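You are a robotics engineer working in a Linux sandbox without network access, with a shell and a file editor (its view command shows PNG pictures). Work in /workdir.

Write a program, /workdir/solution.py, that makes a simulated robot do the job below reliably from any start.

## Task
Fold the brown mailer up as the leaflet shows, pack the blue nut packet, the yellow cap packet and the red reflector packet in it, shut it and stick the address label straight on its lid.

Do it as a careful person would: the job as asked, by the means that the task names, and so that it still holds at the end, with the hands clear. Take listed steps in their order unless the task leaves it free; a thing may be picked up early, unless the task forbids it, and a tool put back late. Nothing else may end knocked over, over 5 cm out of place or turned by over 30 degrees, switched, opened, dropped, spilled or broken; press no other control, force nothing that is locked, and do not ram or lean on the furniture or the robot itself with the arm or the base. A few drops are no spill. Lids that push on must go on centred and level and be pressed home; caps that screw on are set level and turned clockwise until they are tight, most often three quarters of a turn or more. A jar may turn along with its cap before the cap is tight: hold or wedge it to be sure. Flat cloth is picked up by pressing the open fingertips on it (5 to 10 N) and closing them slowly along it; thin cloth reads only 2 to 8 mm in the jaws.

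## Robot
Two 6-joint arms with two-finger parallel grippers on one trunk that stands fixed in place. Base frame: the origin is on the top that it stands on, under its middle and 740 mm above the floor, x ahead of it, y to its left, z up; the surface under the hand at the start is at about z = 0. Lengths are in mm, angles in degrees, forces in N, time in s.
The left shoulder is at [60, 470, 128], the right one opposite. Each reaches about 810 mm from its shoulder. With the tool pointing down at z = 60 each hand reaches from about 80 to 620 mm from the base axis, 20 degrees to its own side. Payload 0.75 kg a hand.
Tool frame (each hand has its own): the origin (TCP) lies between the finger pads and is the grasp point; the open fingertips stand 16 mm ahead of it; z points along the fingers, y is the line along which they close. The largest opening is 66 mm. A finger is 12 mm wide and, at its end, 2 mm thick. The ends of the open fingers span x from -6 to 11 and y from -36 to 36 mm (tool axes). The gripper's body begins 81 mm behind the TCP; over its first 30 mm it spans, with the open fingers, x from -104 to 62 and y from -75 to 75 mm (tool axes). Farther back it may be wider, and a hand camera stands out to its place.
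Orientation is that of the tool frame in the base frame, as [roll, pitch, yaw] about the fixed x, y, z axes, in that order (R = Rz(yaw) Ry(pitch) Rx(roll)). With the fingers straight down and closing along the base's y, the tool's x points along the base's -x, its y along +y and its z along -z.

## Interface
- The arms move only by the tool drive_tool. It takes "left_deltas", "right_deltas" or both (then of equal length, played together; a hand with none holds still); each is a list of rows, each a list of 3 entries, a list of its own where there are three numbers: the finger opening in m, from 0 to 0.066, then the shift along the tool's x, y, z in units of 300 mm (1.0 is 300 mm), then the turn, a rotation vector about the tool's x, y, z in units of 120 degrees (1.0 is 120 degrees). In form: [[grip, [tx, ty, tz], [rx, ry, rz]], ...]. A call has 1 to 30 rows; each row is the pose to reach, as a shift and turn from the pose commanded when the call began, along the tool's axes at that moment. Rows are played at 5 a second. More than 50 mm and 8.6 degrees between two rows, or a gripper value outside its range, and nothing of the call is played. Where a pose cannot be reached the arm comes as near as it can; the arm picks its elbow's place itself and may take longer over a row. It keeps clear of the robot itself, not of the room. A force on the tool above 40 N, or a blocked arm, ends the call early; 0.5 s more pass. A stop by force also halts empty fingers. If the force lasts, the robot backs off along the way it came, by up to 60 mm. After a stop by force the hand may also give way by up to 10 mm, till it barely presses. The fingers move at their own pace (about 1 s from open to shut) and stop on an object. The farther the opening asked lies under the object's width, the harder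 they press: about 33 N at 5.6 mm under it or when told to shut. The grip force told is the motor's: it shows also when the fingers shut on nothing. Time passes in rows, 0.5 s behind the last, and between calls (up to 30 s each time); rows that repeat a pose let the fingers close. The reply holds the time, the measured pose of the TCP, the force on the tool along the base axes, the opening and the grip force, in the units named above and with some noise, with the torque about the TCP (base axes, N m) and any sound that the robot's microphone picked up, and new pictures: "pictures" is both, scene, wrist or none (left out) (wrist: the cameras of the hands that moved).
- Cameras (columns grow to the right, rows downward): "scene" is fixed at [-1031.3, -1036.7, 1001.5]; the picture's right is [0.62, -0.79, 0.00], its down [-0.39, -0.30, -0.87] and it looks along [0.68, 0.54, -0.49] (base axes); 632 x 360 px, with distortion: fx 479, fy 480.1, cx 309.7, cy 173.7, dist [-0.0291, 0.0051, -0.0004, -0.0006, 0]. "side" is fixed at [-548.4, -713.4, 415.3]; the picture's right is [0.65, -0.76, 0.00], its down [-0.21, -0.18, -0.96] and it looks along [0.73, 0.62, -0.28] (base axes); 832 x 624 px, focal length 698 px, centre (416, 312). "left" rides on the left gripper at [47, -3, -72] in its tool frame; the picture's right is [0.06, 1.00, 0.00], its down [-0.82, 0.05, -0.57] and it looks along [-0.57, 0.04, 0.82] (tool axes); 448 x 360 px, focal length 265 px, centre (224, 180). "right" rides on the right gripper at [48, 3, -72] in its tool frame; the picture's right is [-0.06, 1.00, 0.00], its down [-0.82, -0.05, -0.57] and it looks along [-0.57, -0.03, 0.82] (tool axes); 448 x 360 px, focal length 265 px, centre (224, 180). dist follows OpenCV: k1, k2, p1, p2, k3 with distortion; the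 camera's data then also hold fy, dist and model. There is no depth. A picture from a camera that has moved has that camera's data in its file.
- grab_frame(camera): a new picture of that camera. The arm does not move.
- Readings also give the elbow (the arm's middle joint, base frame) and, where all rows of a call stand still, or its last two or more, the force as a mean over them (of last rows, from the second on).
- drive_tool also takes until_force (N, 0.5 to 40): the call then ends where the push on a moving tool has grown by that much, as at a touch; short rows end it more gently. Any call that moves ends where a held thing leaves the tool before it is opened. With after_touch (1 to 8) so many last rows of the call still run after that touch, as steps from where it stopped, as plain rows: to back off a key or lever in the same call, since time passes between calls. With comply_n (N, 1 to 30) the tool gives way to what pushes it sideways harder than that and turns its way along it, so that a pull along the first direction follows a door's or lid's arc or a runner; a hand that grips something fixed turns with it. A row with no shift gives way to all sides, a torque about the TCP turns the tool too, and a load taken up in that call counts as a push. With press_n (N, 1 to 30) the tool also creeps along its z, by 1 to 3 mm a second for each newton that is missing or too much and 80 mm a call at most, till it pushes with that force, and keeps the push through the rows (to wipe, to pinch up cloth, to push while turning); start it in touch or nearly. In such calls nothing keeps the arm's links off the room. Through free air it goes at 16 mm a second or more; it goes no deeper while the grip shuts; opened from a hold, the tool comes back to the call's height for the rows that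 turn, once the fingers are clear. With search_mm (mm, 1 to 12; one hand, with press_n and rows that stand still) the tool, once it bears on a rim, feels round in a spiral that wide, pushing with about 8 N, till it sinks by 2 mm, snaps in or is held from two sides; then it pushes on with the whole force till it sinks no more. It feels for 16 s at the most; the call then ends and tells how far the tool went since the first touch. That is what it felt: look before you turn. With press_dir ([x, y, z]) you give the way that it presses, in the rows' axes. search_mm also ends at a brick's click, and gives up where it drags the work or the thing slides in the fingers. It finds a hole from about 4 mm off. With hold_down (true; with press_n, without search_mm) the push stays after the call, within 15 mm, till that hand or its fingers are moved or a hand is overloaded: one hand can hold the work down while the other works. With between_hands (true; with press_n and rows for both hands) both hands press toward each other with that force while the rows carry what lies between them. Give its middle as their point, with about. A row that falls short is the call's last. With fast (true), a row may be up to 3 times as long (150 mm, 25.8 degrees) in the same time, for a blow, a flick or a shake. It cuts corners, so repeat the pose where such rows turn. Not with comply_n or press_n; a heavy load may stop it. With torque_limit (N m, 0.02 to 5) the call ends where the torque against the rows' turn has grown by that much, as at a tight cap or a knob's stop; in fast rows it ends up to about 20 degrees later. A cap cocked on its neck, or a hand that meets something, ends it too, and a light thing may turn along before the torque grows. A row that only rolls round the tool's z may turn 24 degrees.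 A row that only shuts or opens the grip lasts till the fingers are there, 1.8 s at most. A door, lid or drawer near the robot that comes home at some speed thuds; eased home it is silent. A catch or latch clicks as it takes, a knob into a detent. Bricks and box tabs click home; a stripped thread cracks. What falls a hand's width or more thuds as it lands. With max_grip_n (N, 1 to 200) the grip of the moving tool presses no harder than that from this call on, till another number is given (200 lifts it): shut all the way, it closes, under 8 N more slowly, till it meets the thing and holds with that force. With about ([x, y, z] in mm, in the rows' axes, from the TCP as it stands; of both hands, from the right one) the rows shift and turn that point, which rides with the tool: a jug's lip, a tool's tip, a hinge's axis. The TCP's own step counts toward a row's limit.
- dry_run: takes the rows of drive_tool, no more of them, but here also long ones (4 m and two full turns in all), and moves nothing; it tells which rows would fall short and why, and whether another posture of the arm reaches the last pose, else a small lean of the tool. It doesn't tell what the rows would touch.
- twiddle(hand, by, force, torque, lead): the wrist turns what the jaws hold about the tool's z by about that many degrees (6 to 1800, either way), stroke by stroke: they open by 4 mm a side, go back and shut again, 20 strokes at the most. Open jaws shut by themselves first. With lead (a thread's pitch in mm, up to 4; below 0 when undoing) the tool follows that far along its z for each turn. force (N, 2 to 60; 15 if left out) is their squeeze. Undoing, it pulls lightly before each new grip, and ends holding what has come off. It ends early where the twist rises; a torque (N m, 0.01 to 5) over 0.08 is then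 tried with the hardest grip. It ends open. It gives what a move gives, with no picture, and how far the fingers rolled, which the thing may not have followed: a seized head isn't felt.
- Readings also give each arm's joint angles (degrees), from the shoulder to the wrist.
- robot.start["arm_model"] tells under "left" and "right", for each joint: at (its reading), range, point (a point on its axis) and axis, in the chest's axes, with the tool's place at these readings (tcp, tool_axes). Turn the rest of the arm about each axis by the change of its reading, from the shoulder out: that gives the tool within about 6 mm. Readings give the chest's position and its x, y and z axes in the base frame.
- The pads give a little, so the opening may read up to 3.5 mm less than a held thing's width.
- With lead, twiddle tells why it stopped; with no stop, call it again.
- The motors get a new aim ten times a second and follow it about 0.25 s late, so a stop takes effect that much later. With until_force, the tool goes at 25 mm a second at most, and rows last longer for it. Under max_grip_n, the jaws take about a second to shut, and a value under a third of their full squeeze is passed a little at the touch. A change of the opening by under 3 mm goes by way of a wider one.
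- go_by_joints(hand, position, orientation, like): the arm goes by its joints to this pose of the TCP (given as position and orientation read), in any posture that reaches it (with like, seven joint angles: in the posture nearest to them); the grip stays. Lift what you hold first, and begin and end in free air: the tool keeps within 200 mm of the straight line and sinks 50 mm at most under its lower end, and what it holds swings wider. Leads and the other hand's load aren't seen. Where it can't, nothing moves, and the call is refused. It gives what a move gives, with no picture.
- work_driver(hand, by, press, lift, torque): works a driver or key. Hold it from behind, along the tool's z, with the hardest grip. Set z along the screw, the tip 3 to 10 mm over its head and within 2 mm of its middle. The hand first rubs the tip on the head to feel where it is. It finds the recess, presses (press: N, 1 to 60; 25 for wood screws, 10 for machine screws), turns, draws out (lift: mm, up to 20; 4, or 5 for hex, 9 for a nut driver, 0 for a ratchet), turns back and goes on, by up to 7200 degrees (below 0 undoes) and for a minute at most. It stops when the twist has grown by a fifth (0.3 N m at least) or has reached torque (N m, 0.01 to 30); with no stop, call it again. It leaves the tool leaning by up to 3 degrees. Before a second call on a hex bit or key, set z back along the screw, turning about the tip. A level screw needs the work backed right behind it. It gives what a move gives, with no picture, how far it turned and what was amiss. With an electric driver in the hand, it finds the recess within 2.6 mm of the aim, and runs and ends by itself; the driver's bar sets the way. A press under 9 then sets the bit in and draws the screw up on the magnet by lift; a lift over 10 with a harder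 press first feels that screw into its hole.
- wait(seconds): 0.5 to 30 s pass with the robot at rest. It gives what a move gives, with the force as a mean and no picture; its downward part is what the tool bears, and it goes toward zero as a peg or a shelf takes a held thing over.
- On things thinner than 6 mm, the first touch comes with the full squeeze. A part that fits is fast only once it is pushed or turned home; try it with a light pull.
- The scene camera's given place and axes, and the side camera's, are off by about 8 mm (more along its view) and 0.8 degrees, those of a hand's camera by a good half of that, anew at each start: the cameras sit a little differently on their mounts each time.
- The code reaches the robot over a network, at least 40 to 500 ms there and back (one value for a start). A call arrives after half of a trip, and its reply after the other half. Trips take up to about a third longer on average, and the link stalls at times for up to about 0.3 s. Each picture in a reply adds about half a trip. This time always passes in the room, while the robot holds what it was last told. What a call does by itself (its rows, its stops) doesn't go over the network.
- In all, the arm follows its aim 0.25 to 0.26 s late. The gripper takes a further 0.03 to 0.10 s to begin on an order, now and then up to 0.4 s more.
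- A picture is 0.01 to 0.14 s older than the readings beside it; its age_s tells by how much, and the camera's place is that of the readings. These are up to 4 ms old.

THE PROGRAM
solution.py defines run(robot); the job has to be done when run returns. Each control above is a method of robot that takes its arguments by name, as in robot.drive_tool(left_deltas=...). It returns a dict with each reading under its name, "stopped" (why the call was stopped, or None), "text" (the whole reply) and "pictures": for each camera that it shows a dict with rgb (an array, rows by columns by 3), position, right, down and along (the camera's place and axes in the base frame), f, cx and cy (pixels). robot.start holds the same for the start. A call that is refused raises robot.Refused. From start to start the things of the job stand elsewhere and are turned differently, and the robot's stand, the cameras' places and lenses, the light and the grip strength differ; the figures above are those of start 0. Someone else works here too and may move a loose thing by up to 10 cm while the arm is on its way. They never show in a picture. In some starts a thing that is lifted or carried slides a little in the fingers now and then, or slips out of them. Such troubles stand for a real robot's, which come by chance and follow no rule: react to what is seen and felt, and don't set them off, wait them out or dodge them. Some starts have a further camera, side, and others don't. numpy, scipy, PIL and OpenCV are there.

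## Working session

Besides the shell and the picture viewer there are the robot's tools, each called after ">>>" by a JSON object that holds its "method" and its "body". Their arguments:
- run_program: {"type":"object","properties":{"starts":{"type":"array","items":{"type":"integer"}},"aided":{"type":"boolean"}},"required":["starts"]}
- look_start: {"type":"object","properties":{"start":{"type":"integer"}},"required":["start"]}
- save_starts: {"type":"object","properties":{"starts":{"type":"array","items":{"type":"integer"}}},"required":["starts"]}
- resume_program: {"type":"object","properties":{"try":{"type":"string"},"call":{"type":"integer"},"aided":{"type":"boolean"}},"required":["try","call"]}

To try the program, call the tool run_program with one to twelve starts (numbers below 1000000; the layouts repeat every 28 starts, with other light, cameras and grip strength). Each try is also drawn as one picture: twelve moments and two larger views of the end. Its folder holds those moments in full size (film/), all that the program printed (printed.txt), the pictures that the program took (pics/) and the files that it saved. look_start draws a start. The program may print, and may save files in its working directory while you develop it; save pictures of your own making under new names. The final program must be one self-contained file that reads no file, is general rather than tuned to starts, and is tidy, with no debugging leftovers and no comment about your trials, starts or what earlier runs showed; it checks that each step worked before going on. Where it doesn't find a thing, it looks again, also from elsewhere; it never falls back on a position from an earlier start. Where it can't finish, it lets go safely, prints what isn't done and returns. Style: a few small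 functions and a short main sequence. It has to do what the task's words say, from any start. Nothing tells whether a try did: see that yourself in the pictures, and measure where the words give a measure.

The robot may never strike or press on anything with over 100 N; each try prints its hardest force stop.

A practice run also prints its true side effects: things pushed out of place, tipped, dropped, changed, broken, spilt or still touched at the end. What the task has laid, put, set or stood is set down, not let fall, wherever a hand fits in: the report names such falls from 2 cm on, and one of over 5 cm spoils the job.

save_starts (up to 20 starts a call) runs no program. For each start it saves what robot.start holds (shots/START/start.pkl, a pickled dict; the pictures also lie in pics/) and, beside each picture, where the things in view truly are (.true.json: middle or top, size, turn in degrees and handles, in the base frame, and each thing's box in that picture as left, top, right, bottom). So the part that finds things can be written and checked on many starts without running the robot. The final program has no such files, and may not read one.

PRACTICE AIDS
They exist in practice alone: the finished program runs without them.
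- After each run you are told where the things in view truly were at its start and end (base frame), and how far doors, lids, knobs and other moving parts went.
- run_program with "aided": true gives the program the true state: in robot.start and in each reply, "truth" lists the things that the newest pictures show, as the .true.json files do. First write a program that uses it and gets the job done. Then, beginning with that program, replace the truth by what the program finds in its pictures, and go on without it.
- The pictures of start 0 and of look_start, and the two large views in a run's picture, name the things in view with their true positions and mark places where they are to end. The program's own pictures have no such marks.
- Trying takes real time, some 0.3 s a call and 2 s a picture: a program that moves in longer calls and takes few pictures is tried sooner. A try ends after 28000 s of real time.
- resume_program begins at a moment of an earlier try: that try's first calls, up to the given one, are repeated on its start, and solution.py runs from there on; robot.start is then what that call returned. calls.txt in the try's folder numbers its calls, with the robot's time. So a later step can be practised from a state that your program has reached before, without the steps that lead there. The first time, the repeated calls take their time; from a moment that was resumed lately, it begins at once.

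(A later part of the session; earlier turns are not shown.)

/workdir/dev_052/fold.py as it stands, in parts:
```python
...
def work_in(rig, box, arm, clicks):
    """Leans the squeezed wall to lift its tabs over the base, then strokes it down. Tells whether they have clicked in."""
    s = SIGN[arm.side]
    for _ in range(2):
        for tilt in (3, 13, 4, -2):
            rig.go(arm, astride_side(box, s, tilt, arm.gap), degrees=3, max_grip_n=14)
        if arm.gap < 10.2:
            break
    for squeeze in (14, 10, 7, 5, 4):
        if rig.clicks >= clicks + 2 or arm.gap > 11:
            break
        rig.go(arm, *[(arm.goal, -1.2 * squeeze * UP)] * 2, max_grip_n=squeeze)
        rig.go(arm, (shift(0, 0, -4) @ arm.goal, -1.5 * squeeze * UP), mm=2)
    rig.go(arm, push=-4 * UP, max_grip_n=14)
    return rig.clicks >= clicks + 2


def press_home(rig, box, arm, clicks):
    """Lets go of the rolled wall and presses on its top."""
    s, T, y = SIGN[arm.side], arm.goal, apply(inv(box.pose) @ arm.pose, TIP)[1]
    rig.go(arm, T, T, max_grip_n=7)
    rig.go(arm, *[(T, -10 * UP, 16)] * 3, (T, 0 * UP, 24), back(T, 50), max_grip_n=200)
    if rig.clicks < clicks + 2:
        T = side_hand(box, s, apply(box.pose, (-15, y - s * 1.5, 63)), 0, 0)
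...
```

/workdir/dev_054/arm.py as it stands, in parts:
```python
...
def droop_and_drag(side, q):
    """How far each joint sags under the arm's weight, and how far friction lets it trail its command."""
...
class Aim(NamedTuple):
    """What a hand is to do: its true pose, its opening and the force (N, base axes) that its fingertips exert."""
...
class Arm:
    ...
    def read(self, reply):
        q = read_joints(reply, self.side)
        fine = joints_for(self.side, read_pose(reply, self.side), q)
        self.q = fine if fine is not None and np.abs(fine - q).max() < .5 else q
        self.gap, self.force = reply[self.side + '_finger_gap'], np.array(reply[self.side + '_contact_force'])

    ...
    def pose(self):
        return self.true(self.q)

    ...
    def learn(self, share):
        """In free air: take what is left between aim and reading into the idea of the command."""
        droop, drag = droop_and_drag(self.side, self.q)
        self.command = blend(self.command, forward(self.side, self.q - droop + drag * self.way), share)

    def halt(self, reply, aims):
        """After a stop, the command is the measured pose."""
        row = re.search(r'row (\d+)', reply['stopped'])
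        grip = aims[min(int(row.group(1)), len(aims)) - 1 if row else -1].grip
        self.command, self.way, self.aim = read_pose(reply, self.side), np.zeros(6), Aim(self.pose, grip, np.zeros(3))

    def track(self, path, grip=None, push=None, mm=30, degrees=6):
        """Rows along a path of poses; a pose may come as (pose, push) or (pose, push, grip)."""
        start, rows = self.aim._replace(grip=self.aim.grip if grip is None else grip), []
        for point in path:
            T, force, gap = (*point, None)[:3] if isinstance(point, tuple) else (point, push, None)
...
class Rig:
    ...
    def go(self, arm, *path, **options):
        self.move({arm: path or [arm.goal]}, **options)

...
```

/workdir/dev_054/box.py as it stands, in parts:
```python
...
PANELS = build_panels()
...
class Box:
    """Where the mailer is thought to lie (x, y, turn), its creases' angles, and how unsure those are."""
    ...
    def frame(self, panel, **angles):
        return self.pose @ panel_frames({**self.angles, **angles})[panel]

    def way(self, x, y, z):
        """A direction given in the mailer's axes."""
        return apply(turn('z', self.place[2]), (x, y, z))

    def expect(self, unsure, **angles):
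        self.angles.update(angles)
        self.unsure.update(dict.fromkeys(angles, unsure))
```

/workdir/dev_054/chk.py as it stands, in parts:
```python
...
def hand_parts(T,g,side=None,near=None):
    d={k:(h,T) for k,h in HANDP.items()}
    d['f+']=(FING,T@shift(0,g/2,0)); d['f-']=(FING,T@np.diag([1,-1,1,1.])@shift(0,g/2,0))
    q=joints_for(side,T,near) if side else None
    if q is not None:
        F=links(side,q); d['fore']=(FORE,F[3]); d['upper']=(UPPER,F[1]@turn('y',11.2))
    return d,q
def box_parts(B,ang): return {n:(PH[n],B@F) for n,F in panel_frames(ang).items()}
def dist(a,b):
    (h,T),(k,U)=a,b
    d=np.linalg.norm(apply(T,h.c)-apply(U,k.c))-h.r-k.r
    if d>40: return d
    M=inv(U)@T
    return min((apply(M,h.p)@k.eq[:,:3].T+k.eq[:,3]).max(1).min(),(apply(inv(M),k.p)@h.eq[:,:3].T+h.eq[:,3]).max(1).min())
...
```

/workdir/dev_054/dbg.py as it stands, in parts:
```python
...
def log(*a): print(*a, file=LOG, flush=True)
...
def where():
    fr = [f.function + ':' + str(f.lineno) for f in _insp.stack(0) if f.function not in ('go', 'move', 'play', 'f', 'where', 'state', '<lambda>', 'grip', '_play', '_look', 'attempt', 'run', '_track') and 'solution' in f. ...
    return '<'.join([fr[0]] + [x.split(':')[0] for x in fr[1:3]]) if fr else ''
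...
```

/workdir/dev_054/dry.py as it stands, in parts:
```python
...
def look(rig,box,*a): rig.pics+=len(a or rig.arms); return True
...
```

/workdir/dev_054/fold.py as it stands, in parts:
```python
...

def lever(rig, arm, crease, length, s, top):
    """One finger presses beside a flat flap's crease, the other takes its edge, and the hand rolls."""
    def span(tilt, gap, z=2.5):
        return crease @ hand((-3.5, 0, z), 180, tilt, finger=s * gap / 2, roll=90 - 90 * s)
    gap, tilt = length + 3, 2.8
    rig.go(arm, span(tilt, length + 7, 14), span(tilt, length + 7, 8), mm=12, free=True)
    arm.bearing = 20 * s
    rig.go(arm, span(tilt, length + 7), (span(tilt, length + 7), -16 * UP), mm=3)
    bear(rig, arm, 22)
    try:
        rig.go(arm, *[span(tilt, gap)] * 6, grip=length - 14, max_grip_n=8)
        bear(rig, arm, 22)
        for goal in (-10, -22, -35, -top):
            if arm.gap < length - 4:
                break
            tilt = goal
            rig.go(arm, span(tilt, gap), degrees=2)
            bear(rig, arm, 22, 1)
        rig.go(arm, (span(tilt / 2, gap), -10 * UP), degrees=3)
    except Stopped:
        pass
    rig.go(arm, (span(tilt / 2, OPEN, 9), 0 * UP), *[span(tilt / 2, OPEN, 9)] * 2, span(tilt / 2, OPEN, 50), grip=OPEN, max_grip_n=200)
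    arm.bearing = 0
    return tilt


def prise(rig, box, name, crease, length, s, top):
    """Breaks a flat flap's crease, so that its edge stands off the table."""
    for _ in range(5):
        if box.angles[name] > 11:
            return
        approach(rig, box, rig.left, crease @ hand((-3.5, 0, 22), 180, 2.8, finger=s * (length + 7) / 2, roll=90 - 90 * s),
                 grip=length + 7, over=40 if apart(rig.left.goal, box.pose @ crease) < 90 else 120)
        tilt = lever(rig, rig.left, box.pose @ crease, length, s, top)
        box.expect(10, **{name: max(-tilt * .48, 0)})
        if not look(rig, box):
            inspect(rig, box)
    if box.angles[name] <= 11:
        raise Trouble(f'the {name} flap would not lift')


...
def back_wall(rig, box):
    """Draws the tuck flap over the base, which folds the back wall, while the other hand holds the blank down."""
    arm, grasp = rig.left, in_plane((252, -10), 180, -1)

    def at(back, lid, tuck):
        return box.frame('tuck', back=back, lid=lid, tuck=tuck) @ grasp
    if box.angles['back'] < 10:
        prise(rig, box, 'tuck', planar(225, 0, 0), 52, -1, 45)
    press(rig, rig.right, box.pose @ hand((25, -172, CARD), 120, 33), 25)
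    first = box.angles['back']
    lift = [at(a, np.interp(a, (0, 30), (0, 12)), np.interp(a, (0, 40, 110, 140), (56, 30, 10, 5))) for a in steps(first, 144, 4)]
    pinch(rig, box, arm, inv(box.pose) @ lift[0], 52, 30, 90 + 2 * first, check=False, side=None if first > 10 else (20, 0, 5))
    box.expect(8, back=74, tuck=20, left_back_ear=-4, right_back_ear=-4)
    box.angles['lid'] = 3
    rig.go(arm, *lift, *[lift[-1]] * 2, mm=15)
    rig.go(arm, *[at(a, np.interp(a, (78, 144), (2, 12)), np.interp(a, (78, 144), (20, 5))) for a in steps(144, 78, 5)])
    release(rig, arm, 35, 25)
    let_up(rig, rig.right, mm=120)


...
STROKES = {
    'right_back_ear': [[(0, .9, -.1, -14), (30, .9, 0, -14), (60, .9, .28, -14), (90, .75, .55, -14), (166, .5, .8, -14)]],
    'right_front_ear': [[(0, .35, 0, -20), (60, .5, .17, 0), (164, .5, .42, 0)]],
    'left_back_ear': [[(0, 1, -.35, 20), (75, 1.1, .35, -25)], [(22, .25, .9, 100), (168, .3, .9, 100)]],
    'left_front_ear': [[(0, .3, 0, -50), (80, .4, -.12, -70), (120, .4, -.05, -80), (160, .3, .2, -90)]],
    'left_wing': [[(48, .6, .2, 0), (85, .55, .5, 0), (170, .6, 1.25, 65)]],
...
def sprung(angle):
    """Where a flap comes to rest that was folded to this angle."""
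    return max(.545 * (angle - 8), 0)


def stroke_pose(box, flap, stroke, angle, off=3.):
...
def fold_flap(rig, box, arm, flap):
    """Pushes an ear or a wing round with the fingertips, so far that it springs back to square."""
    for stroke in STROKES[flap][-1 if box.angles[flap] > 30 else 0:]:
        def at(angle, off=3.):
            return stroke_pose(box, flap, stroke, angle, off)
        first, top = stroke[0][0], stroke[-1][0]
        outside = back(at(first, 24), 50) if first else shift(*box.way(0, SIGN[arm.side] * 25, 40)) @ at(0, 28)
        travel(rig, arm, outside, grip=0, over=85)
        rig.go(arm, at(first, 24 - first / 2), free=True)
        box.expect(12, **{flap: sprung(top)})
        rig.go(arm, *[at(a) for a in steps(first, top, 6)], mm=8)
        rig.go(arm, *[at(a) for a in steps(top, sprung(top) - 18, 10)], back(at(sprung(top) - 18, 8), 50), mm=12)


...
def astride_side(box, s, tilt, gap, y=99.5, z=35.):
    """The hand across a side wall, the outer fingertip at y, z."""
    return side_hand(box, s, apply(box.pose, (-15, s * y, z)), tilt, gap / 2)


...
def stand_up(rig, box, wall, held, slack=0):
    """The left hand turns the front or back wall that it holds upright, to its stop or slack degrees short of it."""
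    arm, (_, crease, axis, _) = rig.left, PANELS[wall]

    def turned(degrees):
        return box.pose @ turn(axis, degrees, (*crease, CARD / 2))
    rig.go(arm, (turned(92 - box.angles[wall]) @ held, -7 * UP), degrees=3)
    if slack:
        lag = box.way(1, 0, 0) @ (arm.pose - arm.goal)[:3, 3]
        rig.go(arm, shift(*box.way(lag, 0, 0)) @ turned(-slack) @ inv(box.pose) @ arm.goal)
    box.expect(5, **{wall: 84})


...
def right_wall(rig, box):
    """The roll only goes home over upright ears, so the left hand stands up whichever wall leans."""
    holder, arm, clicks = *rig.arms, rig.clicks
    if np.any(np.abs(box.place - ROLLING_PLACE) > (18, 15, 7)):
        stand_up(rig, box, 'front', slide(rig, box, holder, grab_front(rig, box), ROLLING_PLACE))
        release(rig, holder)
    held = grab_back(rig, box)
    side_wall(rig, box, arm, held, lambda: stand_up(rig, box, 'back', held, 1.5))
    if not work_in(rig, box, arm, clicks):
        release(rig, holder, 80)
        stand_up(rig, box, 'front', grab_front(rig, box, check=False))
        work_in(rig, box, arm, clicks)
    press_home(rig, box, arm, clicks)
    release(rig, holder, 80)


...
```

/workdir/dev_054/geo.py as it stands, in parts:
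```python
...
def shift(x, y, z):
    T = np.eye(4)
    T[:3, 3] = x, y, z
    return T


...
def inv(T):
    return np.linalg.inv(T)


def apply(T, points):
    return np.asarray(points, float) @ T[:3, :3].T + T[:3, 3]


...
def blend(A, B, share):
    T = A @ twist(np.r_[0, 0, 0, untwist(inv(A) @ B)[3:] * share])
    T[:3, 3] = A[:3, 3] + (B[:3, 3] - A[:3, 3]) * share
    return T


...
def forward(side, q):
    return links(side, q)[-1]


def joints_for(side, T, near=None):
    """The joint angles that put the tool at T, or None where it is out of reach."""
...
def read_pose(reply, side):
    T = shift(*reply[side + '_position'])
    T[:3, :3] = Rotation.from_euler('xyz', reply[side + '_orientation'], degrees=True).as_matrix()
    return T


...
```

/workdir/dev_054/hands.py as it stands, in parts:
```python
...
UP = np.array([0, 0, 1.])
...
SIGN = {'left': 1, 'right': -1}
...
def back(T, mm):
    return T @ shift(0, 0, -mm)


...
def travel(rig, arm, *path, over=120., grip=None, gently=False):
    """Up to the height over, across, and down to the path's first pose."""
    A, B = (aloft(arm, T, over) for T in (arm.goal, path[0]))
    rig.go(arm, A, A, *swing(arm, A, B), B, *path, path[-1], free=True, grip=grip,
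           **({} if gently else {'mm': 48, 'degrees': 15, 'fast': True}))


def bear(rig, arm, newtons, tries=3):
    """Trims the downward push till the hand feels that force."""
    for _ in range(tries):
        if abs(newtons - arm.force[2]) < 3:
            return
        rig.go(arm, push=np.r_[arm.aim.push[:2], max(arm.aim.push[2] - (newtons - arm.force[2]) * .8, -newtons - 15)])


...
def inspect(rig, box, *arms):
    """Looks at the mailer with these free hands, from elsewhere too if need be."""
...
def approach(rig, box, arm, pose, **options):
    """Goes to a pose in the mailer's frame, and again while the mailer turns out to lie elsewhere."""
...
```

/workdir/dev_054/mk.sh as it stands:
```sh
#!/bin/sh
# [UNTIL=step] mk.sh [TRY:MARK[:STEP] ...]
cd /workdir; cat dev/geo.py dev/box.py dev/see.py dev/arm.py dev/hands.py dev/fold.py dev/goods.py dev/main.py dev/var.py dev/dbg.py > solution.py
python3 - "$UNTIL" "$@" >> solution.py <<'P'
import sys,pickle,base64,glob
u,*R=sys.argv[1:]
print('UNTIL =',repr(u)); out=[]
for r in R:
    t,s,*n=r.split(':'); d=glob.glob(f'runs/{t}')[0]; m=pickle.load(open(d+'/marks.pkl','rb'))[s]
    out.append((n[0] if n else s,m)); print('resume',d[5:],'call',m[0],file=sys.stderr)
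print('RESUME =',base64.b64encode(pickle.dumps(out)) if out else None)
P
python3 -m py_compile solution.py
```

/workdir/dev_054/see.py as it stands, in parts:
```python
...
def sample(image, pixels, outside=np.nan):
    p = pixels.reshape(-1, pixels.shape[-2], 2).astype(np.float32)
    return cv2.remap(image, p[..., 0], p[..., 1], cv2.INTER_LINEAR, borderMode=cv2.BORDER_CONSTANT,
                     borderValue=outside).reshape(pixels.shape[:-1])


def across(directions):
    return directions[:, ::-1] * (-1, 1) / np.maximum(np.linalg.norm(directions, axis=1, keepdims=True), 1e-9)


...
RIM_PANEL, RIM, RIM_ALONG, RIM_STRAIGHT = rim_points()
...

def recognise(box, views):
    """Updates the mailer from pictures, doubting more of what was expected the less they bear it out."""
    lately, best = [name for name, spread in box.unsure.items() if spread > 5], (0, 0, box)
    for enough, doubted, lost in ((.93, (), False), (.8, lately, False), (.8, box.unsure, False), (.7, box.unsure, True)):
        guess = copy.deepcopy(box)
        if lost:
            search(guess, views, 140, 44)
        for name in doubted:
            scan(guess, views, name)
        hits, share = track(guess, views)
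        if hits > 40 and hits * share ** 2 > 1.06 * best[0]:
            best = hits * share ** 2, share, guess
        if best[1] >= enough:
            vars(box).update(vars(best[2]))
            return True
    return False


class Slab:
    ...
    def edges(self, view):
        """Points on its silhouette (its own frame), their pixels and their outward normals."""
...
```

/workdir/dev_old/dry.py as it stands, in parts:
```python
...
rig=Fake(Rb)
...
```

```bash
cd /workdir; g(){ sed -E 's/ t=[0-9]+//; s/STOP ([0-9]+) stopped in (.{40}).*/STOP \2/; s/<stick_label//; s/<take_packet//; s/<pack//' | cut -c1-170; }; awk '/== blue/,/== nothing/' runs/054_start66/log.txt | g | grep -vE "watch:|travel:802<(watch|peer)" | awk '/== red/{p=1} /== right wing/{p=0} !p || /FOLLOW|LOOK/'
```

```text
== blue packet 316
318 FOLLOW follow:1648<spot<locate blu True [45.8 -127.7 27.4 2.3 0.0] err=[0.8 4.3 -0.6 1.3] tilt 0
319 travel:802 box=[228 57 -1]t0 R[-176 -185 82] e[0 3 3] F[-1 1 1] g=59.9 
320 FOLLOW follow:1648 blu True [45.5 -129.9 28.3 2.1 0.0] err=[0.5 2.1 0.3 1.1] tilt 0
321 take_packet:1394 box=[228 57 -1]t0 R[-176 -188 43] e[0 2 2] F[-1 1 1] g=59.9 
322 take_packet:1395 box=[228 57 -1]t0 R[-175 -190 19] e[1 0 -0] F[0 1 2] g=59.9 
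323 take_packet:1396 box=[228 57 -1]t0 R[-176 -190 18] e[0 0 -2] F[0 0 5] g=44.8 
324 pack:1416 box=[228 57 -1]t0 R[-176 -191 47] e[0 0 -2] F[0 0 -3] g=44.8 
326 travel:802 box=[228 57 -1]t0 R[-26 -43 107] e[0 0 -1] F[-1 -8 -1] g=44.8 
327 LOOK pack:1418 l ok 230/0.93 230/0.93 0.4s err=[0.8 2.7 1.3] front=94(91) Ltop=83(80) Rtop=83(77) Rinner=97(103)
328 pack:1420 box=[228 57 -1]t0 R[1 -50 27] e[-1 0 -1] F[0 1 2] g=44.8 
329 pack:1421 box=[228 57 -1]t0 R[1 -50 15] e[0 0 -0] F[1 2 2] g=44.8 
330 pack:1422 box=[228 57 -1]t0 R[-26 -41 104] e[-3 2 -3] F[0 0 -1] g=51.8 
331 FOLLOW follow:1648 blu True [232.1 5.5 15.9 -179.8 0.0] err=[-0.9 2.5 -3.1 1.2] tilt 0
334 LOOK inspect:852 lr ok 643/0.97 0.3s err=[-1.8 2.7 0.9] front=95(91) Louter=94(90) Ltop=83(80) Rtop=83(77) Rinner=97(103)
336 FOLLOW follow:1648<spot<locate red True [148.5 -161.0 27.4 95.7 0.0] err=[1.5 4.0 -0.6 0.7] tilt 0
338 FOLLOW follow:1648 red True [147.7 -162.9 27.7 96.0 0.0] err=[0.7 2.1 -0.3 1.0] tilt 0
344 LOOK pack:1418 l ok 269/0.97 0.2s err=[-0.1 2.5 1.3] front=95(91) Louter=94(90) Ltop=83(80) Rtop=83(77) Rinner=97(103)
348 FOLLOW follow:1648 red True [230.7 115.7 20.2 -179.7 0.0] err=[-2.3 3.7 1.2 1.3] tilt 0
351 LOOK inspect:852 lr ok 642/0.97 0.3s err=[-1.6 3.5 1.0] front=96(91) Louter=95(90) Ltop=83(80) Rtop=83(77) Rinner=97(103)
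353 FOLLOW follow:1648<spot<locate yel True [56.3 -207.7 26.5 5.7 -0.0] err=[1.3 3.3 -1.5 0.7] tilt 0
355 FOLLOW follow:1648 yel True [55.9 -209.6 28.0 6.0 -0.0] err=[0.9 1.4 -0.0 1.0] tilt 0
362 LOOK pack:1418 l ok 267/0.97 0.2s err=[0.0 3.2 1.4] front=95(91) Louter=95(90) Ltop=83(80) Rtop=83(77) Rinner=97(103)
366 FOLLOW follow:1648 yel True [231.4 60.4 19.9 -180.0 0.0] err=[-0.6 4.4 0.9 -0.0] tilt 0
369 LOOK inspect:852 lr ok 642/0.97 0.3s err=[-1.6 3.5 0.9] front=95(91) Louter=95(90) Ltop=83(80) Rtop=83(77) Rinner=97(103)
== right wing 369
370 travel:802<approach<pinch box=[228 56 -1]t0 L[-17 98 83] e[1 0 1] F[0 0 1] g=33.8 
371 LOOK approach:861<pinch<grab_side lr ok 322/0.93 0.2s err=[-0.8 4.9 0.6] front=95(91) Louter=93(90) Ltop=83(80) Rtop=83(77) Rinner=97(103)
372 pinch:875<grab_side<wing box=[228 56 -1]t0 L[-17 99 33] e[0 0 1] F[0 0 1] g=33.8 
373 pinch:876<grab_side<wing box=[227 57 -1]t0 L[-16 98 32] e[0 0 0] F[-1 0 7] g=8.5 
374 wing:1281 box=[227 57 -1]t0 L[-16 98 32] e[0 0 -0] F[0 -1 13] g=8.5 
375 LOOK inspect:852<wing r ok 255/0.91 255/0.91 0.4s err=[-0.5 3.9 0.3] front=95(91) Louter=93(90) Linner=97(100) Rtop=83(77) Rinner=97(103)
376 travel:802<pinch<wing box=[227 57 -1]t0 R[64 -138 177] e[0 -1 2] F[0 1 1] g=29.9 
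377 pinch:875<wing box=[227 57 -1]t0 R[61 -112 132] e[-2 1 0] F[0 1 2] g=29.9 
378 pinch:876<wing box=[227 57 -1]t0 R[61 -112 131] e[-2 1 -0] F[1 0 3] g=2.0 
380 wing:1288 box=[227 57 -1]t0 R[36 -97 133] e[0 0 0] F[0 3 2] g=2.0 Rwing=61
381 release:827<wing box=[227 57 -1]t0 R[15 -107 170] e[-3 1 -2] F[-1 -1 -1] g=20.0 Rwing=53
382 wing:1290 box=[227 57 -1]t0 R[17 -147 171] e[-2 1 -1] F[2 3 1] g=20.0 
383 travel:802<fold_flap<wing box=[227 57 -1]t0 R[43 -151 148] e[0 0 -1] F[2 2 -1] g=0.0 
384 fold_flap:1098<wing box=[227 57 -1]t0 R[33 -107 109] e[-1 1 2] F[-2 -4 0] g=0.0 Rwing=62
385 fold_flap:1100<wing box=[227 57 -1]t0 R[48 -46 107] e[-4 1 -0] F[-2 -4 0] g=0.0 lid=0 Rwing=166
386 fold_flap:1101<wing box=[227 57 -1]t0 R[15 -127 147] e[0 0 -2] F[1 3 -0] g=0.0 Rwing=87
387 wing:1292 box=[227 57 -1]t0 R[-15 -166 148] e[0 1 -0] F[2 3 0] g=0.0 
388 release:827<wing box=[227 57 -1]t0 L[-15 98 82] e[1 0 0] F[0 -1 -1] g=30.4 lid=2
389 wing:1294 box=[227 57 -1]t0 L[-46 157 82] e[0 -1 -0] F[1 -2 0] g=30.4 
394 LOOK inspect:852 lr ok 556/0.98 0.3s err=[-0.9 3.7 0.1] front=95(91) Louter=94(90) Rwing=91(87) Rtop=83(76) Rinner=97(103)
== left wing 394
395 travel:802<approach<pinch box=[227 57 -1]t0 R[-44 -91 89] e[-1 0 0] F[0 0 1] g=34.0 
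396 LOOK approach:861<pinch<grab_side lr ok 290/0.95 0.3s err=[-0.2 3.5 0.3] front=95(91) Louter=94(90) Rwing=91(87) Rtop=83(76) Rinner=97(103)
397 pinch:875<grab_side<wing box=[227 57 -1]t0 R[-22 -91 41] e[1 0 -0] F[0 1 1] g=34.0 
398 pinch:876<grab_side<wing box=[227 58 -1]t0 R[-23 -92 40] e[1 0 -2] F[-1 0 6] g=8.5 
399 wing:1281 box=[227 58 -1]t0 R[-23 -92 40] e[1 0 -2] F[0 1 14] g=8.5 
400 LOOK inspect:852<wing l ok 257/1.00 0.2s err=[-0.4 2.8 0.3] front=96(91) Louter=94(90) Rwing=91(87) Rtop=83(76) Rinner=97(104)
401 travel:802<pinch<wing box=[227 58 -1]t0 L[65 145 176] e[0 1 0] F[0 0 1] g=30.1 
402 pinch:875<wing box=[227 58 -1]t0 L[62 120 132] e[-1 0 1] F[1 0 1] g=30.1 
403 pinch:876<wing box=[227 58 -1]t0 L[62 119 132] e[-1 -1 0] F[1 1 5] g=2.0 
405 wing:1288 box=[227 58 -1]t0 L[37 104 133] e[0 0 1] F[2 -1 1] g=2.0 Lwing=61
406 release:827<wing box=[227 58 -1]t0 L[19 114 171] e[-1 -1 -1] F[1 0 -1] g=20.0 Lwing=53
407 wing:1290 box=[227 58 -1]t0 L[18 155 172] e[-1 0 -1] F[1 -2 1] g=20.0 
408 travel:802<fold_flap<wing box=[227 58 -1]t0 L[44 157 150] e[1 -1 0] F[0 0 1] g=0.0 
409 fold_flap:1098<wing box=[227 58 -1]t0 L[34 115 109] e[-1 0 1] F[0 1 2] g=0.0 Lwing=61
410 fold_flap:1100<wing box=[227 57 -2]t0 L[51 56 106] e[-1 0 -1] F[-1 4 1] g=0.0 Lwing=165
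411 fold_flap:1101<wing box=[228 57 -2]t0 L[12 134 149] e[0 -1 -1] F[-1 0 -2] g=0.0 Lwing=86
412 wing:1292 box=[228 57 -2]t0 L[-18 175 148] e[0 1 -1] F[1 -3 -0] g=0.0 
413 release:827<wing box=[228 58 -2]t0 R[-42 -92 85] e[-1 2 -3] F[1 0 -2] g=30.4 Rtop=76
414 wing:1294 box=[228 58 -2]t0 R[-70 -152 86] e[0 2 -2] F[-1 3 -0] g=30.4 
419 LOOK inspect:852 lr ok 576/0.98 0.4s err=[-0.6 3.4 0.5] front=95(91) Louter=95(90) Rwing=91(87) Rtop=83(76) Rinner=97(103)
== tuck flap 419
420 travel:802<approach<pinch box=[228 58 -2]t0 R[-43 -92 89] e[-1 0 0] F[-1 1 2] g=34.0 
421 LOOK approach:861<pinch<grab_side lr ok 302/0.95 0.3s err=[-0.2 3.7 0.9] front=95(91) Louter=94(90) Rwing=91(87) Rtop=83(76) Rinner=97(103)
422 pinch:875<grab_side<tuck box=[228 58 -2]t0 R[-22 -91 42] e[1 0 0] F[0 1 2] g=34.0 
423 pinch:876<grab_side<tuck box=[228 58 -2]t0 R[-22 -92 41] e[0 0 -1] F[0 1 4] g=8.5 
424 tuck:1304 box=[228 58 -2]t0 R[-22 -92 41] e[1 -1 -1] F[0 0 14] g=8.5 
425 LOOK inspect:852<tuck l ok 262/1.00 0.2s err=[-0.0 4.3 0.8] front=95(91) Louter=94(90) Rwing=91(87) Rtop=83(76) Rinner=97(104)
426 travel:802<pinch<tuck box=[228 58 -2]t0 L[45 68 238] e[0 0 -2] F[0 0 1] g=43.9 
427 pinch:875<tuck box=[228 58 -2]t0 L[58 39 193] e[0 -1 -0] F[-1 0 1] g=43.9 
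428 pinch:876<tuck box=[228 58 -2]t0 L[58 39 192] e[0 -1 -1] F[1 0 5] g=2.0 
430 tuck:1309 box=[228 58 -2]t0 L[49 38 188] e[0 -2 -0] F[0 -2 -0] g=2.0 tuck=46
431 release:827<tuck box=[229 58 -2]t0 R[-44 -91 86] e[-1 1 -2] F[1 0 -2] g=30.4 
432 tuck:1311 box=[229 58 -2]t0 R[-72 -151 86] e[0 1 -2] F[0 3 -0] g=30.4 tuck=44
435 tuck:1314 box=[231 59 -2]t0 L[-52 37 127] e[-2 -1 -3] F[0 2 5] g=2.2 Lwing=88 lid=53
436 tuck:1315 box=[234 59 -2]t0 L[-21 36 160] e[-1 -2 -1] F[-1 1 0] g=2.0 Lwing=86 lid=31 tuck=55
437 release:827<tuck box=[234 59 -2]t0 L[-102 84 168] e[0 0 -1] F[-1 -3 -2] g=23.9 lid=26 tuck=50
440 LOOK inspect:852 lr ok 642/0.99 0.3s err=[-1.9 3.3 0.6] front=96(91) Louter=94(90) Rwing=91(87) Rtop=83(76) Rinner=97(103)
== lid 440
441 travel:802<shut box=[234 59 -2]t0 R[80 -18 94] e[2 -2 -1] F[0 -1 2] g=0.0 back=88
442 shut:1333 box=[231 59 -2]t0 R[60 5 41] e[0 1 -4] F[5 5 -2] g=0.0 
443 travel:802<shut box=[231 59 -2]t0 L[1 2 205] e[-1 -1 -1] F[0 -1 2] g=43.9 
444 shut:1335 box=[231 59 -2]t0 L[2 2 178] e[0 -1 1] F[1 0 2] g=43.9 
445 shut:1338 box=[231 58 -2]t0 L[-13 2 100] e[-2 -2 2] F[-4 -2 5] g=44.5 R[60 3 42] e[-1 -1 -3] F[2 0 -0] g=0.0 Lwing=88 lid=51 tuck=118
446 shut:1339 box=[231 59 -2]t0 L[-10 2 77] e[6 -1 7] F[-2 0 10] g=44.6 back=90 lid=64 tuck=135
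447 shut:1341 box=[231 59 -2]t0 L[-23 2 68] e[4 -1 1] F[2 -4 3] g=66.1 R[60 3 43] e[-1 -1 -2] F[0 0 -1] g=0.0 lid=70 tuck=104
448 shut:1343 box=[230 59 -2]t0 L[-26 3 59] e[2 0 6] F[-1 4 13] g=66.1 lid=81 Rwing=89 tuck=98
449 shut:1344 box=[230 60 -2]t0 L[-27 3 50] e[0 0 -3] F[2 -2 10] g=66.1 lid=91 tuck=88
450 let_up:823<shut box=[230 60 -2]t0 L[-29 1 141] e[-2 -1 -2] F[0 0 -1] g=66.1 
451 shut:1347 box=[230 60 -2]t0 R[83 -17 159] e[0 -1 -6] F[-2 -2 -0] g=0.0 
456 LOOK inspect:852 lr ok 488/0.98 0.2s err=[-2.3 2.8 1.1] front=93(89) lid=88(91) tuck=83(88) Lwing=84(89) Louter=95(90) Rtop=83(76) Rinner=97(104)
== label 456
457 travel:802<press<make_room box=[230 60 -2]t0 L[-3 3 85] e[-1 0 -1] F[0 -1 1] g=0.0 
458 press:817<make_room box=[230 60 -2]t0 L[-3 2 68] e[0 0 0] F[0 0 2] g=0.0 
459 press:818<make_room box=[230 60 -2]t0 L[-3 3 61] e[0 0 -0] F[1 0 9] g=0.0 
460 make_room:1479 box=[267 57 -3]t0 L[4 5 61] e[-4 -1 0] F[-6 3 11] g=0.0 back=88 lid=94 tuck=85
461 let_up:823<make_room box=[269 57 -3]t0 L[5 6 99] e[-1 0 -2] F[0 -1 -2] g=0.0 
464 LOOK inspect:852<make_room lr ok 634/0.99 0.4s err=[-0.1 4.3 0.9] front=93(89) lid=90(94) Lwing=84(89) Louter=96(90) Rtop=83(76) Rinner=97(104)
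466 FOLLOW follow:1648<spot<locate add True [244.9 -157.4 90.2 4.3 -0.0] err=[-0.1 2.6 3.2 1.3] tilt 0
468 FOLLOW follow:1648<take_label add True [245.8 -156.7 89.2 4.2 -0.0] err=[0.8 3.3 2.2 1.2] tilt 0
469 travel:802<take_label box=[269 57 -3]t0 R[-79 -230 103] e[-1 1 -1] F[0 1 2] g=30.1 
470 take_label:1443 box=[269 57 -3]t0 R[-66 -228 100] e[0 -1 -0] F[0 0 0] g=30.1 
471 take_label:1444 box=[269 57 -3]t0 R[-37 -220 88] e[1 -2 -1] F[0 -1 0] g=30.1 
472 take_label:1445 box=[269 57 -3]t0 R[-36 -220 90] e[2 -2 1] F[-2 -5 6] g=0.4 
473 take_label:1446 box=[269 57 -3]t0 R[-27 -216 148] e[-1 0 -1] F[0 0 -2] g=0.4 
474 take_label:1447 box=[269 57 -3]t0 R[37 -208 168] e[0 0 -2] F[-1 0 -2] g=0.4 
475 LOOK stick_label:1489 l ok 337/0.99 0.2s err=[-0.3 3.9 1.0] front=93(89) lid=90(94) Lwing=84(89) Louter=96(90) Rtop=83(76) Rinner=97(104)
476 travel:802 box=[269 57 -3]t0 R[-15 -13 118] e[-3 2 -0] F[0 0 2] g=0.4 
477 travel:802<over_lid<regrip box=[269 57 -3]t0 L[23 30 187] e[-1 0 1] F[-2 4 -3] g=66.1 
478 FOLLOW follow:1648<regrip add True [26.6 2.3 0.3 0.6 -2.1] err=[0.7 3.6 -0.5 0.7] tilt 36
479 stick_label:1496 box=[269 57 -3]t0 R[-14 -16 111] e[-2 1 -0] F[0 1 1] g=0.4 
480 stick_label:1497 box=[268 57 -3]t0 R[-24 -19 65] e[2 -2 -2] F[0 -1 3] g=0.4 
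481 travel:802<press box=[268 58 -3]t0 L[26 -15 85] e[1 0 -1] F[0 0 2] g=0.0 
482 press:817 box=[268 58 -3]t0 L[25 -14 68] e[0 1 0] F[-1 0 1] g=0.0 
483 press:818 box=[269 58 -3]t0 L[24 -15 63] e[0 0 2] F[0 2 14] g=0.0 
484 bear:811<press box=[269 58 -3]t0 L[24 -15 63] e[0 0 2] F[0 2 4] g=0.0 
485 bear:811<press box=[269 58 -3]t0 L[24 -16 63] e[0 -1 2] F[1 -2 9] g=0.0 
486 stick_label:1499 box=[269 58 -3]t0 R[-23 -18 68] e[1 -1 -2] F[0 -1 -2] g=8.6 
487 stick_label:1500 box=[269 58 -3]t0 R[-43 -19 72] e[1 -1 -2] F[0 0 -2] g=8.6 
488 stick_label:1501 box=[269 58 -3]t0 R[0 -188 161] e[1 -1 -2] F[1 3 0] g=8.6 
489 let_up:823 box=[269 58 -3]t0 L[23 -15 69] e[-1 -1 -4] F[0 0 -2] g=0.0 
490 stick_label:1505 box=[269 57 -3]t0 L[8 -15 69] e[-1 -1 -3] F[0 -1 -2] g=0.0 
491 stick_label:1505 box=[269 57 -3]t0 L[-5 -14 69] e[-1 0 -3] F[1 0 -2] g=0.0 
492 stick_label:1505 box=[269 57 -3]t0 L[-20 -15 70] e[-2 -1 -2] F[0 0 -2] g=0.0 
493 stick_label:1505 box=[269 57 -3]t0 L[-34 -15 70] e[-2 -1 -2] F[0 0 -2] g=0.0 
494 stick_label:1505 box=[269 57 -3]t0 L[-32 6 70] e[-1 0 -1] F[0 0 -3] g=0.0 
495 stick_label:1505 box=[269 57 -3]t0 L[-33 -35 69] e[-2 -1 -3] F[2 -1 -2] g=0.0 
496 stick_label:1505 box=[269 57 -3]t0 L[2 -33 69] e[0 1 -3] F[0 0 -3] g=0.0 
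497 stick_label:1505 box=[269 57 -3]t0 L[1 7 69] e[-1 1 -3] F[0 0 -2] g=0.0 
498 stick_label:1505 box=[269 56 -3]t0 L[37 9 69] e[1 1 -3] F[0 0 -2] g=0.0 
499 stick_label:1505 box=[269 56 -3]t0 L[37 -13 70] e[0 -1 -2] F[0 0 -2] g=0.0 
500 stick_label:1505 box=[269 56 -3]t0 L[35 -34 71] e[-2 -1 -1] F[0 0 -2] g=0.0 
501 travel:802<over_lid<check_label box=[269 56 -3]t0 L[23 31 186] e[-1 -1 -0] F[-3 5 -1] g=66.1 
502 FOLLOW follow:1648<check_label add True [0.1 -19.5 61.1 -0.8 -0.0] err=[0.3 4.7 1.1 -0.1] tilt 2
507 LOOK inspect:852 lr ok 619/0.99 0.3s err=[0.5 3.8 0.6] front=93(89) lid=90(94) Lwing=84(89) Louter=95(90) Rtop=83(76) Rinner=97(104)
```

```bash
cd /workdir; python3 - <<'P'
def sub(f,a,b):
    s=open('dev/'+f).read(); assert a in s,(f,a); open('dev/'+f,'w').write(s.replace(a,b,1))
# ears by edges
sub('see.py','''def recognise(box, views):''','''def sight(box, views, name):
    """Gives a crease that angle at which its flap's rim lies on the strongest edges. For an ear, seen against more card."""
    own = (RIM_PANEL == list(PANELS).index(name)) & RIM_STRAIGHT & (np.abs(RIM[:, 1]) > 107)
    angles = np.arange(-20, 111, 3.)
    scores, frames = 0 * angles, [box.frame(name, **{name: angle}) for angle in angles]
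    for view in views:
        shade = np.where(view.open > .5, np.log(view.light), np.nan)
        for i, F in enumerate(frames):
            pixels, ahead = (view.pixels(apply(F, points)) for points in (RIM[own], RIM[own] + RIM_ALONG[own]))
            line = sample(shade, pixels[:, None] + across(ahead - pixels)[:, None] * np.arange(-3, 3.1)[:, None])
            scores[i] += np.nan_to_num(np.abs(line[:, 2:] - line[:, :-2]).max(1)).clip(0, .2).mean()
    best = angles[scores.argmax()]
    if scores.max() > 1.15 * scores[np.abs(angles - best) > 12].max():
        box.expect(3, **{name: best})


def recognise(box, views):''')
sub('see.py','''            vars(box).update(vars(best[2]))
            return True''','''            vars(box).update(vars(best[2]))
            for name in lately:
                if name.endswith('ear') and box.angles[name.split('_')[0] + '_outer'] < 25:
                    sight(box, views, name)
            return True''')
# strokes
sub('fold.py',"[[(0, 1, -.35, 20), (75, 1.1, .35, -25)], [(22, .25, .9, 100), (168, .3, .9, 100)]]",
 "[[(0, 1.2, -.2, 45), (60, 1.3, .1, 60), (102, 1.3, .25, 75)], [(28, .2, .75, 95), (100, .2, .75, 95), (168, .3, .9, 100)]]")
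sub('fold.py','''[-1 if box.angles[flap] > 30 else 0:]:''','''[-1 if box.angles[flap] > 47 else 0:]:''')
sub('fold.py','''        first, top = stroke[0][0], stroke[-1][0]
        outside = back(at(first, 24), 50) if first else shift(*box.way(0, SIGN[arm.side] * 25, 40)) @ at(0, 28)
        travel(rig, arm, outside, grip=0, over=85)
        rig.go(arm, at(first, 24 - first / 2), free=True)
''','''        first, top = stroke[0][0] or min(box.angles[flap], 0), stroke[-1][0]
        outside = back(at(first, 24), 50) if first > 0 else shift(*box.way(0, SIGN[arm.side] * 25, 40)) @ at(first, 26)
        travel(rig, arm, outside, grip=0, over=85)
        rig.go(arm, at(first, np.interp(first, (0, 48), (22, 0))), free=True)
''')
# lever
sub('fold.py','''def lever(rig, arm, crease, length, s, top):
    """One finger presses beside a flat flap's crease, the other takes its edge, and the hand rolls."""''',
'''def lever(rig, arm, crease, length, s, top, tilt, squeeze):
    """One finger presses beside a flat flap's crease, the other takes its edge, and the hand rolls. Tells how far."""''')
sub('fold.py','''    gap, tilt = length + 3, 2.8
''','''    gap, lifted = length + 3, 0
''')
sub('fold.py','''max_grip_n=8)
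        bear(rig, arm, 22)
        for goal in (-10, -22, -35, -top):
            if arm.gap < length - 4:
                break
            tilt = goal
            rig.go(arm, span(tilt, gap), degrees=2)
            bear(rig, arm, 22, 1)
        rig.go(arm, (span(tilt / 2, gap), -10 * UP), degrees=3)
    except Stopped:
        pass
''','''max_grip_n=squeeze)
        bear(rig, arm, 22)
        for tilt in (-10, -22, -35, -top):
            rig.go(arm, span(tilt, gap), degrees=2)
            if arm.gap < length - 4:
                break
            lifted = -tilt
            bear(rig, arm, 22, 1)
        rig.go(arm, (span(tilt / 2, gap), -10 * UP), degrees=3)
    except Stopped:
        pass
''')
sub('fold.py','''    arm.bearing = 0
    return tilt
''','''    arm.bearing = 0
    return lifted
''')
sub('fold.py','''    for _ in range(5):
        if box.angles[name] > 11:
            return
        approach(''','''    for tilt, squeeze in ((2.8, 8), (3.6, 10), (3.4, 8), (2.8, 11), (4.2, 9), (2.2, 8)):
        approach(''')
sub('fold.py','''        tilt = lever(rig, rig.left, box.pose @ crease, length, s, top)
        box.expect(10, **{name: max(-tilt * .48, 0)})
        if not look(rig, box):
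            inspect(rig, box)
    if box.angles[name] <= 11:
''','''        lifted = lever(rig, rig.left, box.pose @ crease, length, s, top, tilt, squeeze)
        box.expect(10, **{name: max(sprung(lifted + 3), box.angles[name])})
        if not look(rig, box):
            inspect(rig, box)
        if box.angles[name] > (12 if lifted > 30 else 17):
            return
    if box.angles[name] < 12:
''')
sub('fold.py','''    if box.angles['back'] < 10:
        prise(''','''    if box.angles['back'] < 10 and box.angles['tuck'] < 16:
        prise(''')
sub('fold.py','''    rig.go(arm, (turned(92 - box.angles[wall]) @ held, -7 * UP), degrees=3)
    if slack:
        lag = box.way(1, 0, 0) @ (arm.pose - arm.goal)[:3, 3]
        rig.go(arm, shift(*box.way(lag, 0, 0)) @ turned(-slack) @ inv(box.pose) @ arm.goal)
''','''
    def lag(T):
        return box.way(box.way(1, 0, 0) @ (arm.pose - T)[:3, 3], 0, 0)
    rig.go(arm, (turned(92 + slack / 2 - box.angles[wall]) @ held, -7 * UP), degrees=3)
    if slack:
        eased = shift(*lag(arm.goal)) @ turned(-slack) @ inv(box.pose) @ arm.goal
        rig.go(arm, eased)
        rig.go(arm, shift(*-lag(eased)) @ eased)
''')
sub('fold.py',"'back', held, 1.5)","'back', held, 3.5)")
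sub('arm.py','''        """After a stop, the command is the measured pose."""''','''        """After a stop, the command is the pose measured then; an arm that leans on nothing has sagged since."""''')
sub('arm.py','''        self.command, self.way, self.aim = read_pose(reply, self.side), np.zeros(6), Aim(self.pose, grip, np.zeros(3))
''','''        self.command, self.way, self.aim = read_pose(reply, self.side), np.zeros(6), Aim(self.pose, grip, np.zeros(3))
        if 'held thing' in reply['stopped']:
            droop, drag = droop_and_drag(self.side, self.q)
            self.way = (droop / drag).clip(-1, 1)
            self.learn(1)
''')
P
cat > /tmp/b.py <<'P'
exec(open('/workdir/dev/t.py').read())
import chk
box=Box(); box.place[:]=213,165,0
T=astride_side(box,-1,-4,20); q=joints_for('right',T); d,g=droop_and_drag('right',q); np.set_printoptions(precision=2)
print(d,g,forward('right',q-d+g*(d/g).clip(-1,1))[:3,3]-T[:3,3],forward('right',q-d)[:3,3]-T[:3,3],forward('right',q-d-g*np.sign(d))[:3,3]-T[:3,3])
box=Box(); box.place[:]=224,54,0; box.angles.update(front=91,back=88,lid=3,tuck=20)
def clear(flap,stroke,ear,first,s):
    at=lambda a,off=3.: stroke_pose(box,flap,stroke,a,off)
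    A=back(at(first,24),50) if first>0 else shift(*box.way(0,s*25,40))@at(first,26); B=at(first,np.interp(first,(0,48),(22,0)))
    bp=chk.box_parts(box.pose,{**box.angles,flap:ear}); out={}
    for t in np.linspace(0,1,12):
        P,_=chk.hand_parts(blend(A,B,t),0)
        for n,w in bp.items():
            d=min(chk.dist(v,w) for v in P.values())
            if d<14 and n!='base': out[n]=min(round(d),out.get(n,99))
    print(flap,ear,out)
S=STROKES['left_back_ear']; clear('left_back_ear',S[0],-2,-2,1)
for e in(45,51,56): clear('left_back_ear',S[1],e,28,1)
clear('left_front_ear',STROKES['left_front_ear'][0],-17,-17,1)
box.angles.update(back=71,front=84)
clear('right_front_ear',STROKES['right_front_ear'][0],-17,-17,-1);clear('right_front_ear',STROKES['right_front_ear'][0],-17,0,-1)
clear('right_back_ear',STROKES['right_back_ear'][0],-2,-2,-1)
box.angles.update(back=88,front=91)
clear('right_wing',STROKES['right_wing'][0],53,48,-1)
P
sh dev/mk.sh; python3 /tmp/b.py; UNTIL='left wall' python3 dev/dry.py 0,1,2 fold_flap 2>&1 | grep -v "lown=-[0-9@]*$" | grep -v lever | tail -15
```

```text
[0.   0.93 0.46 0.   0.   0.  ] [0.18 0.75 0.47 0.2  0.26 0.2 ] [0.06 0.23 1.74] [ 0.66  2.73 11.44] [ 1.22  5.08 21.25]
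left_back_ear -2 {'left_back_ear': 5}
left_back_ear 45 {'left_back_ear': -7, 'left_wing': 6}
left_back_ear 51 {'left_back_ear': -4, 'left_wing': 6}
left_back_ear 56 {'left_back_ear': -3, 'left_wing': 6}
left_front_ear -17 {'left_front_ear': -1}
right_front_ear -17 {'right_front_ear': 0}
right_front_ear -17 {'right_front_ear': -5}
right_back_ear -2 {'right_back_ear': 6, 'right_wing': 14}
right_wing 53 {'right_wing': -4}
travel:825<fold_flap:1120<ears:1135 L:f+/left_wing=5@0 lq46=-6@0 L:bracket/left_wing=0@0
fold_flap:1121<ears:1135 left UNREACH=0@0 L:UNREACH=0@0 lq46=-9@0
fold_flap:1123<ears:1135 left UNREACH=0@0 L:UNREACH=0@0 left JUMP=-346@0 lq46=-7@0
fold_flap:1124<ears:1135 lq46=-5@0
calls 158 sim s 369 pics 40
```

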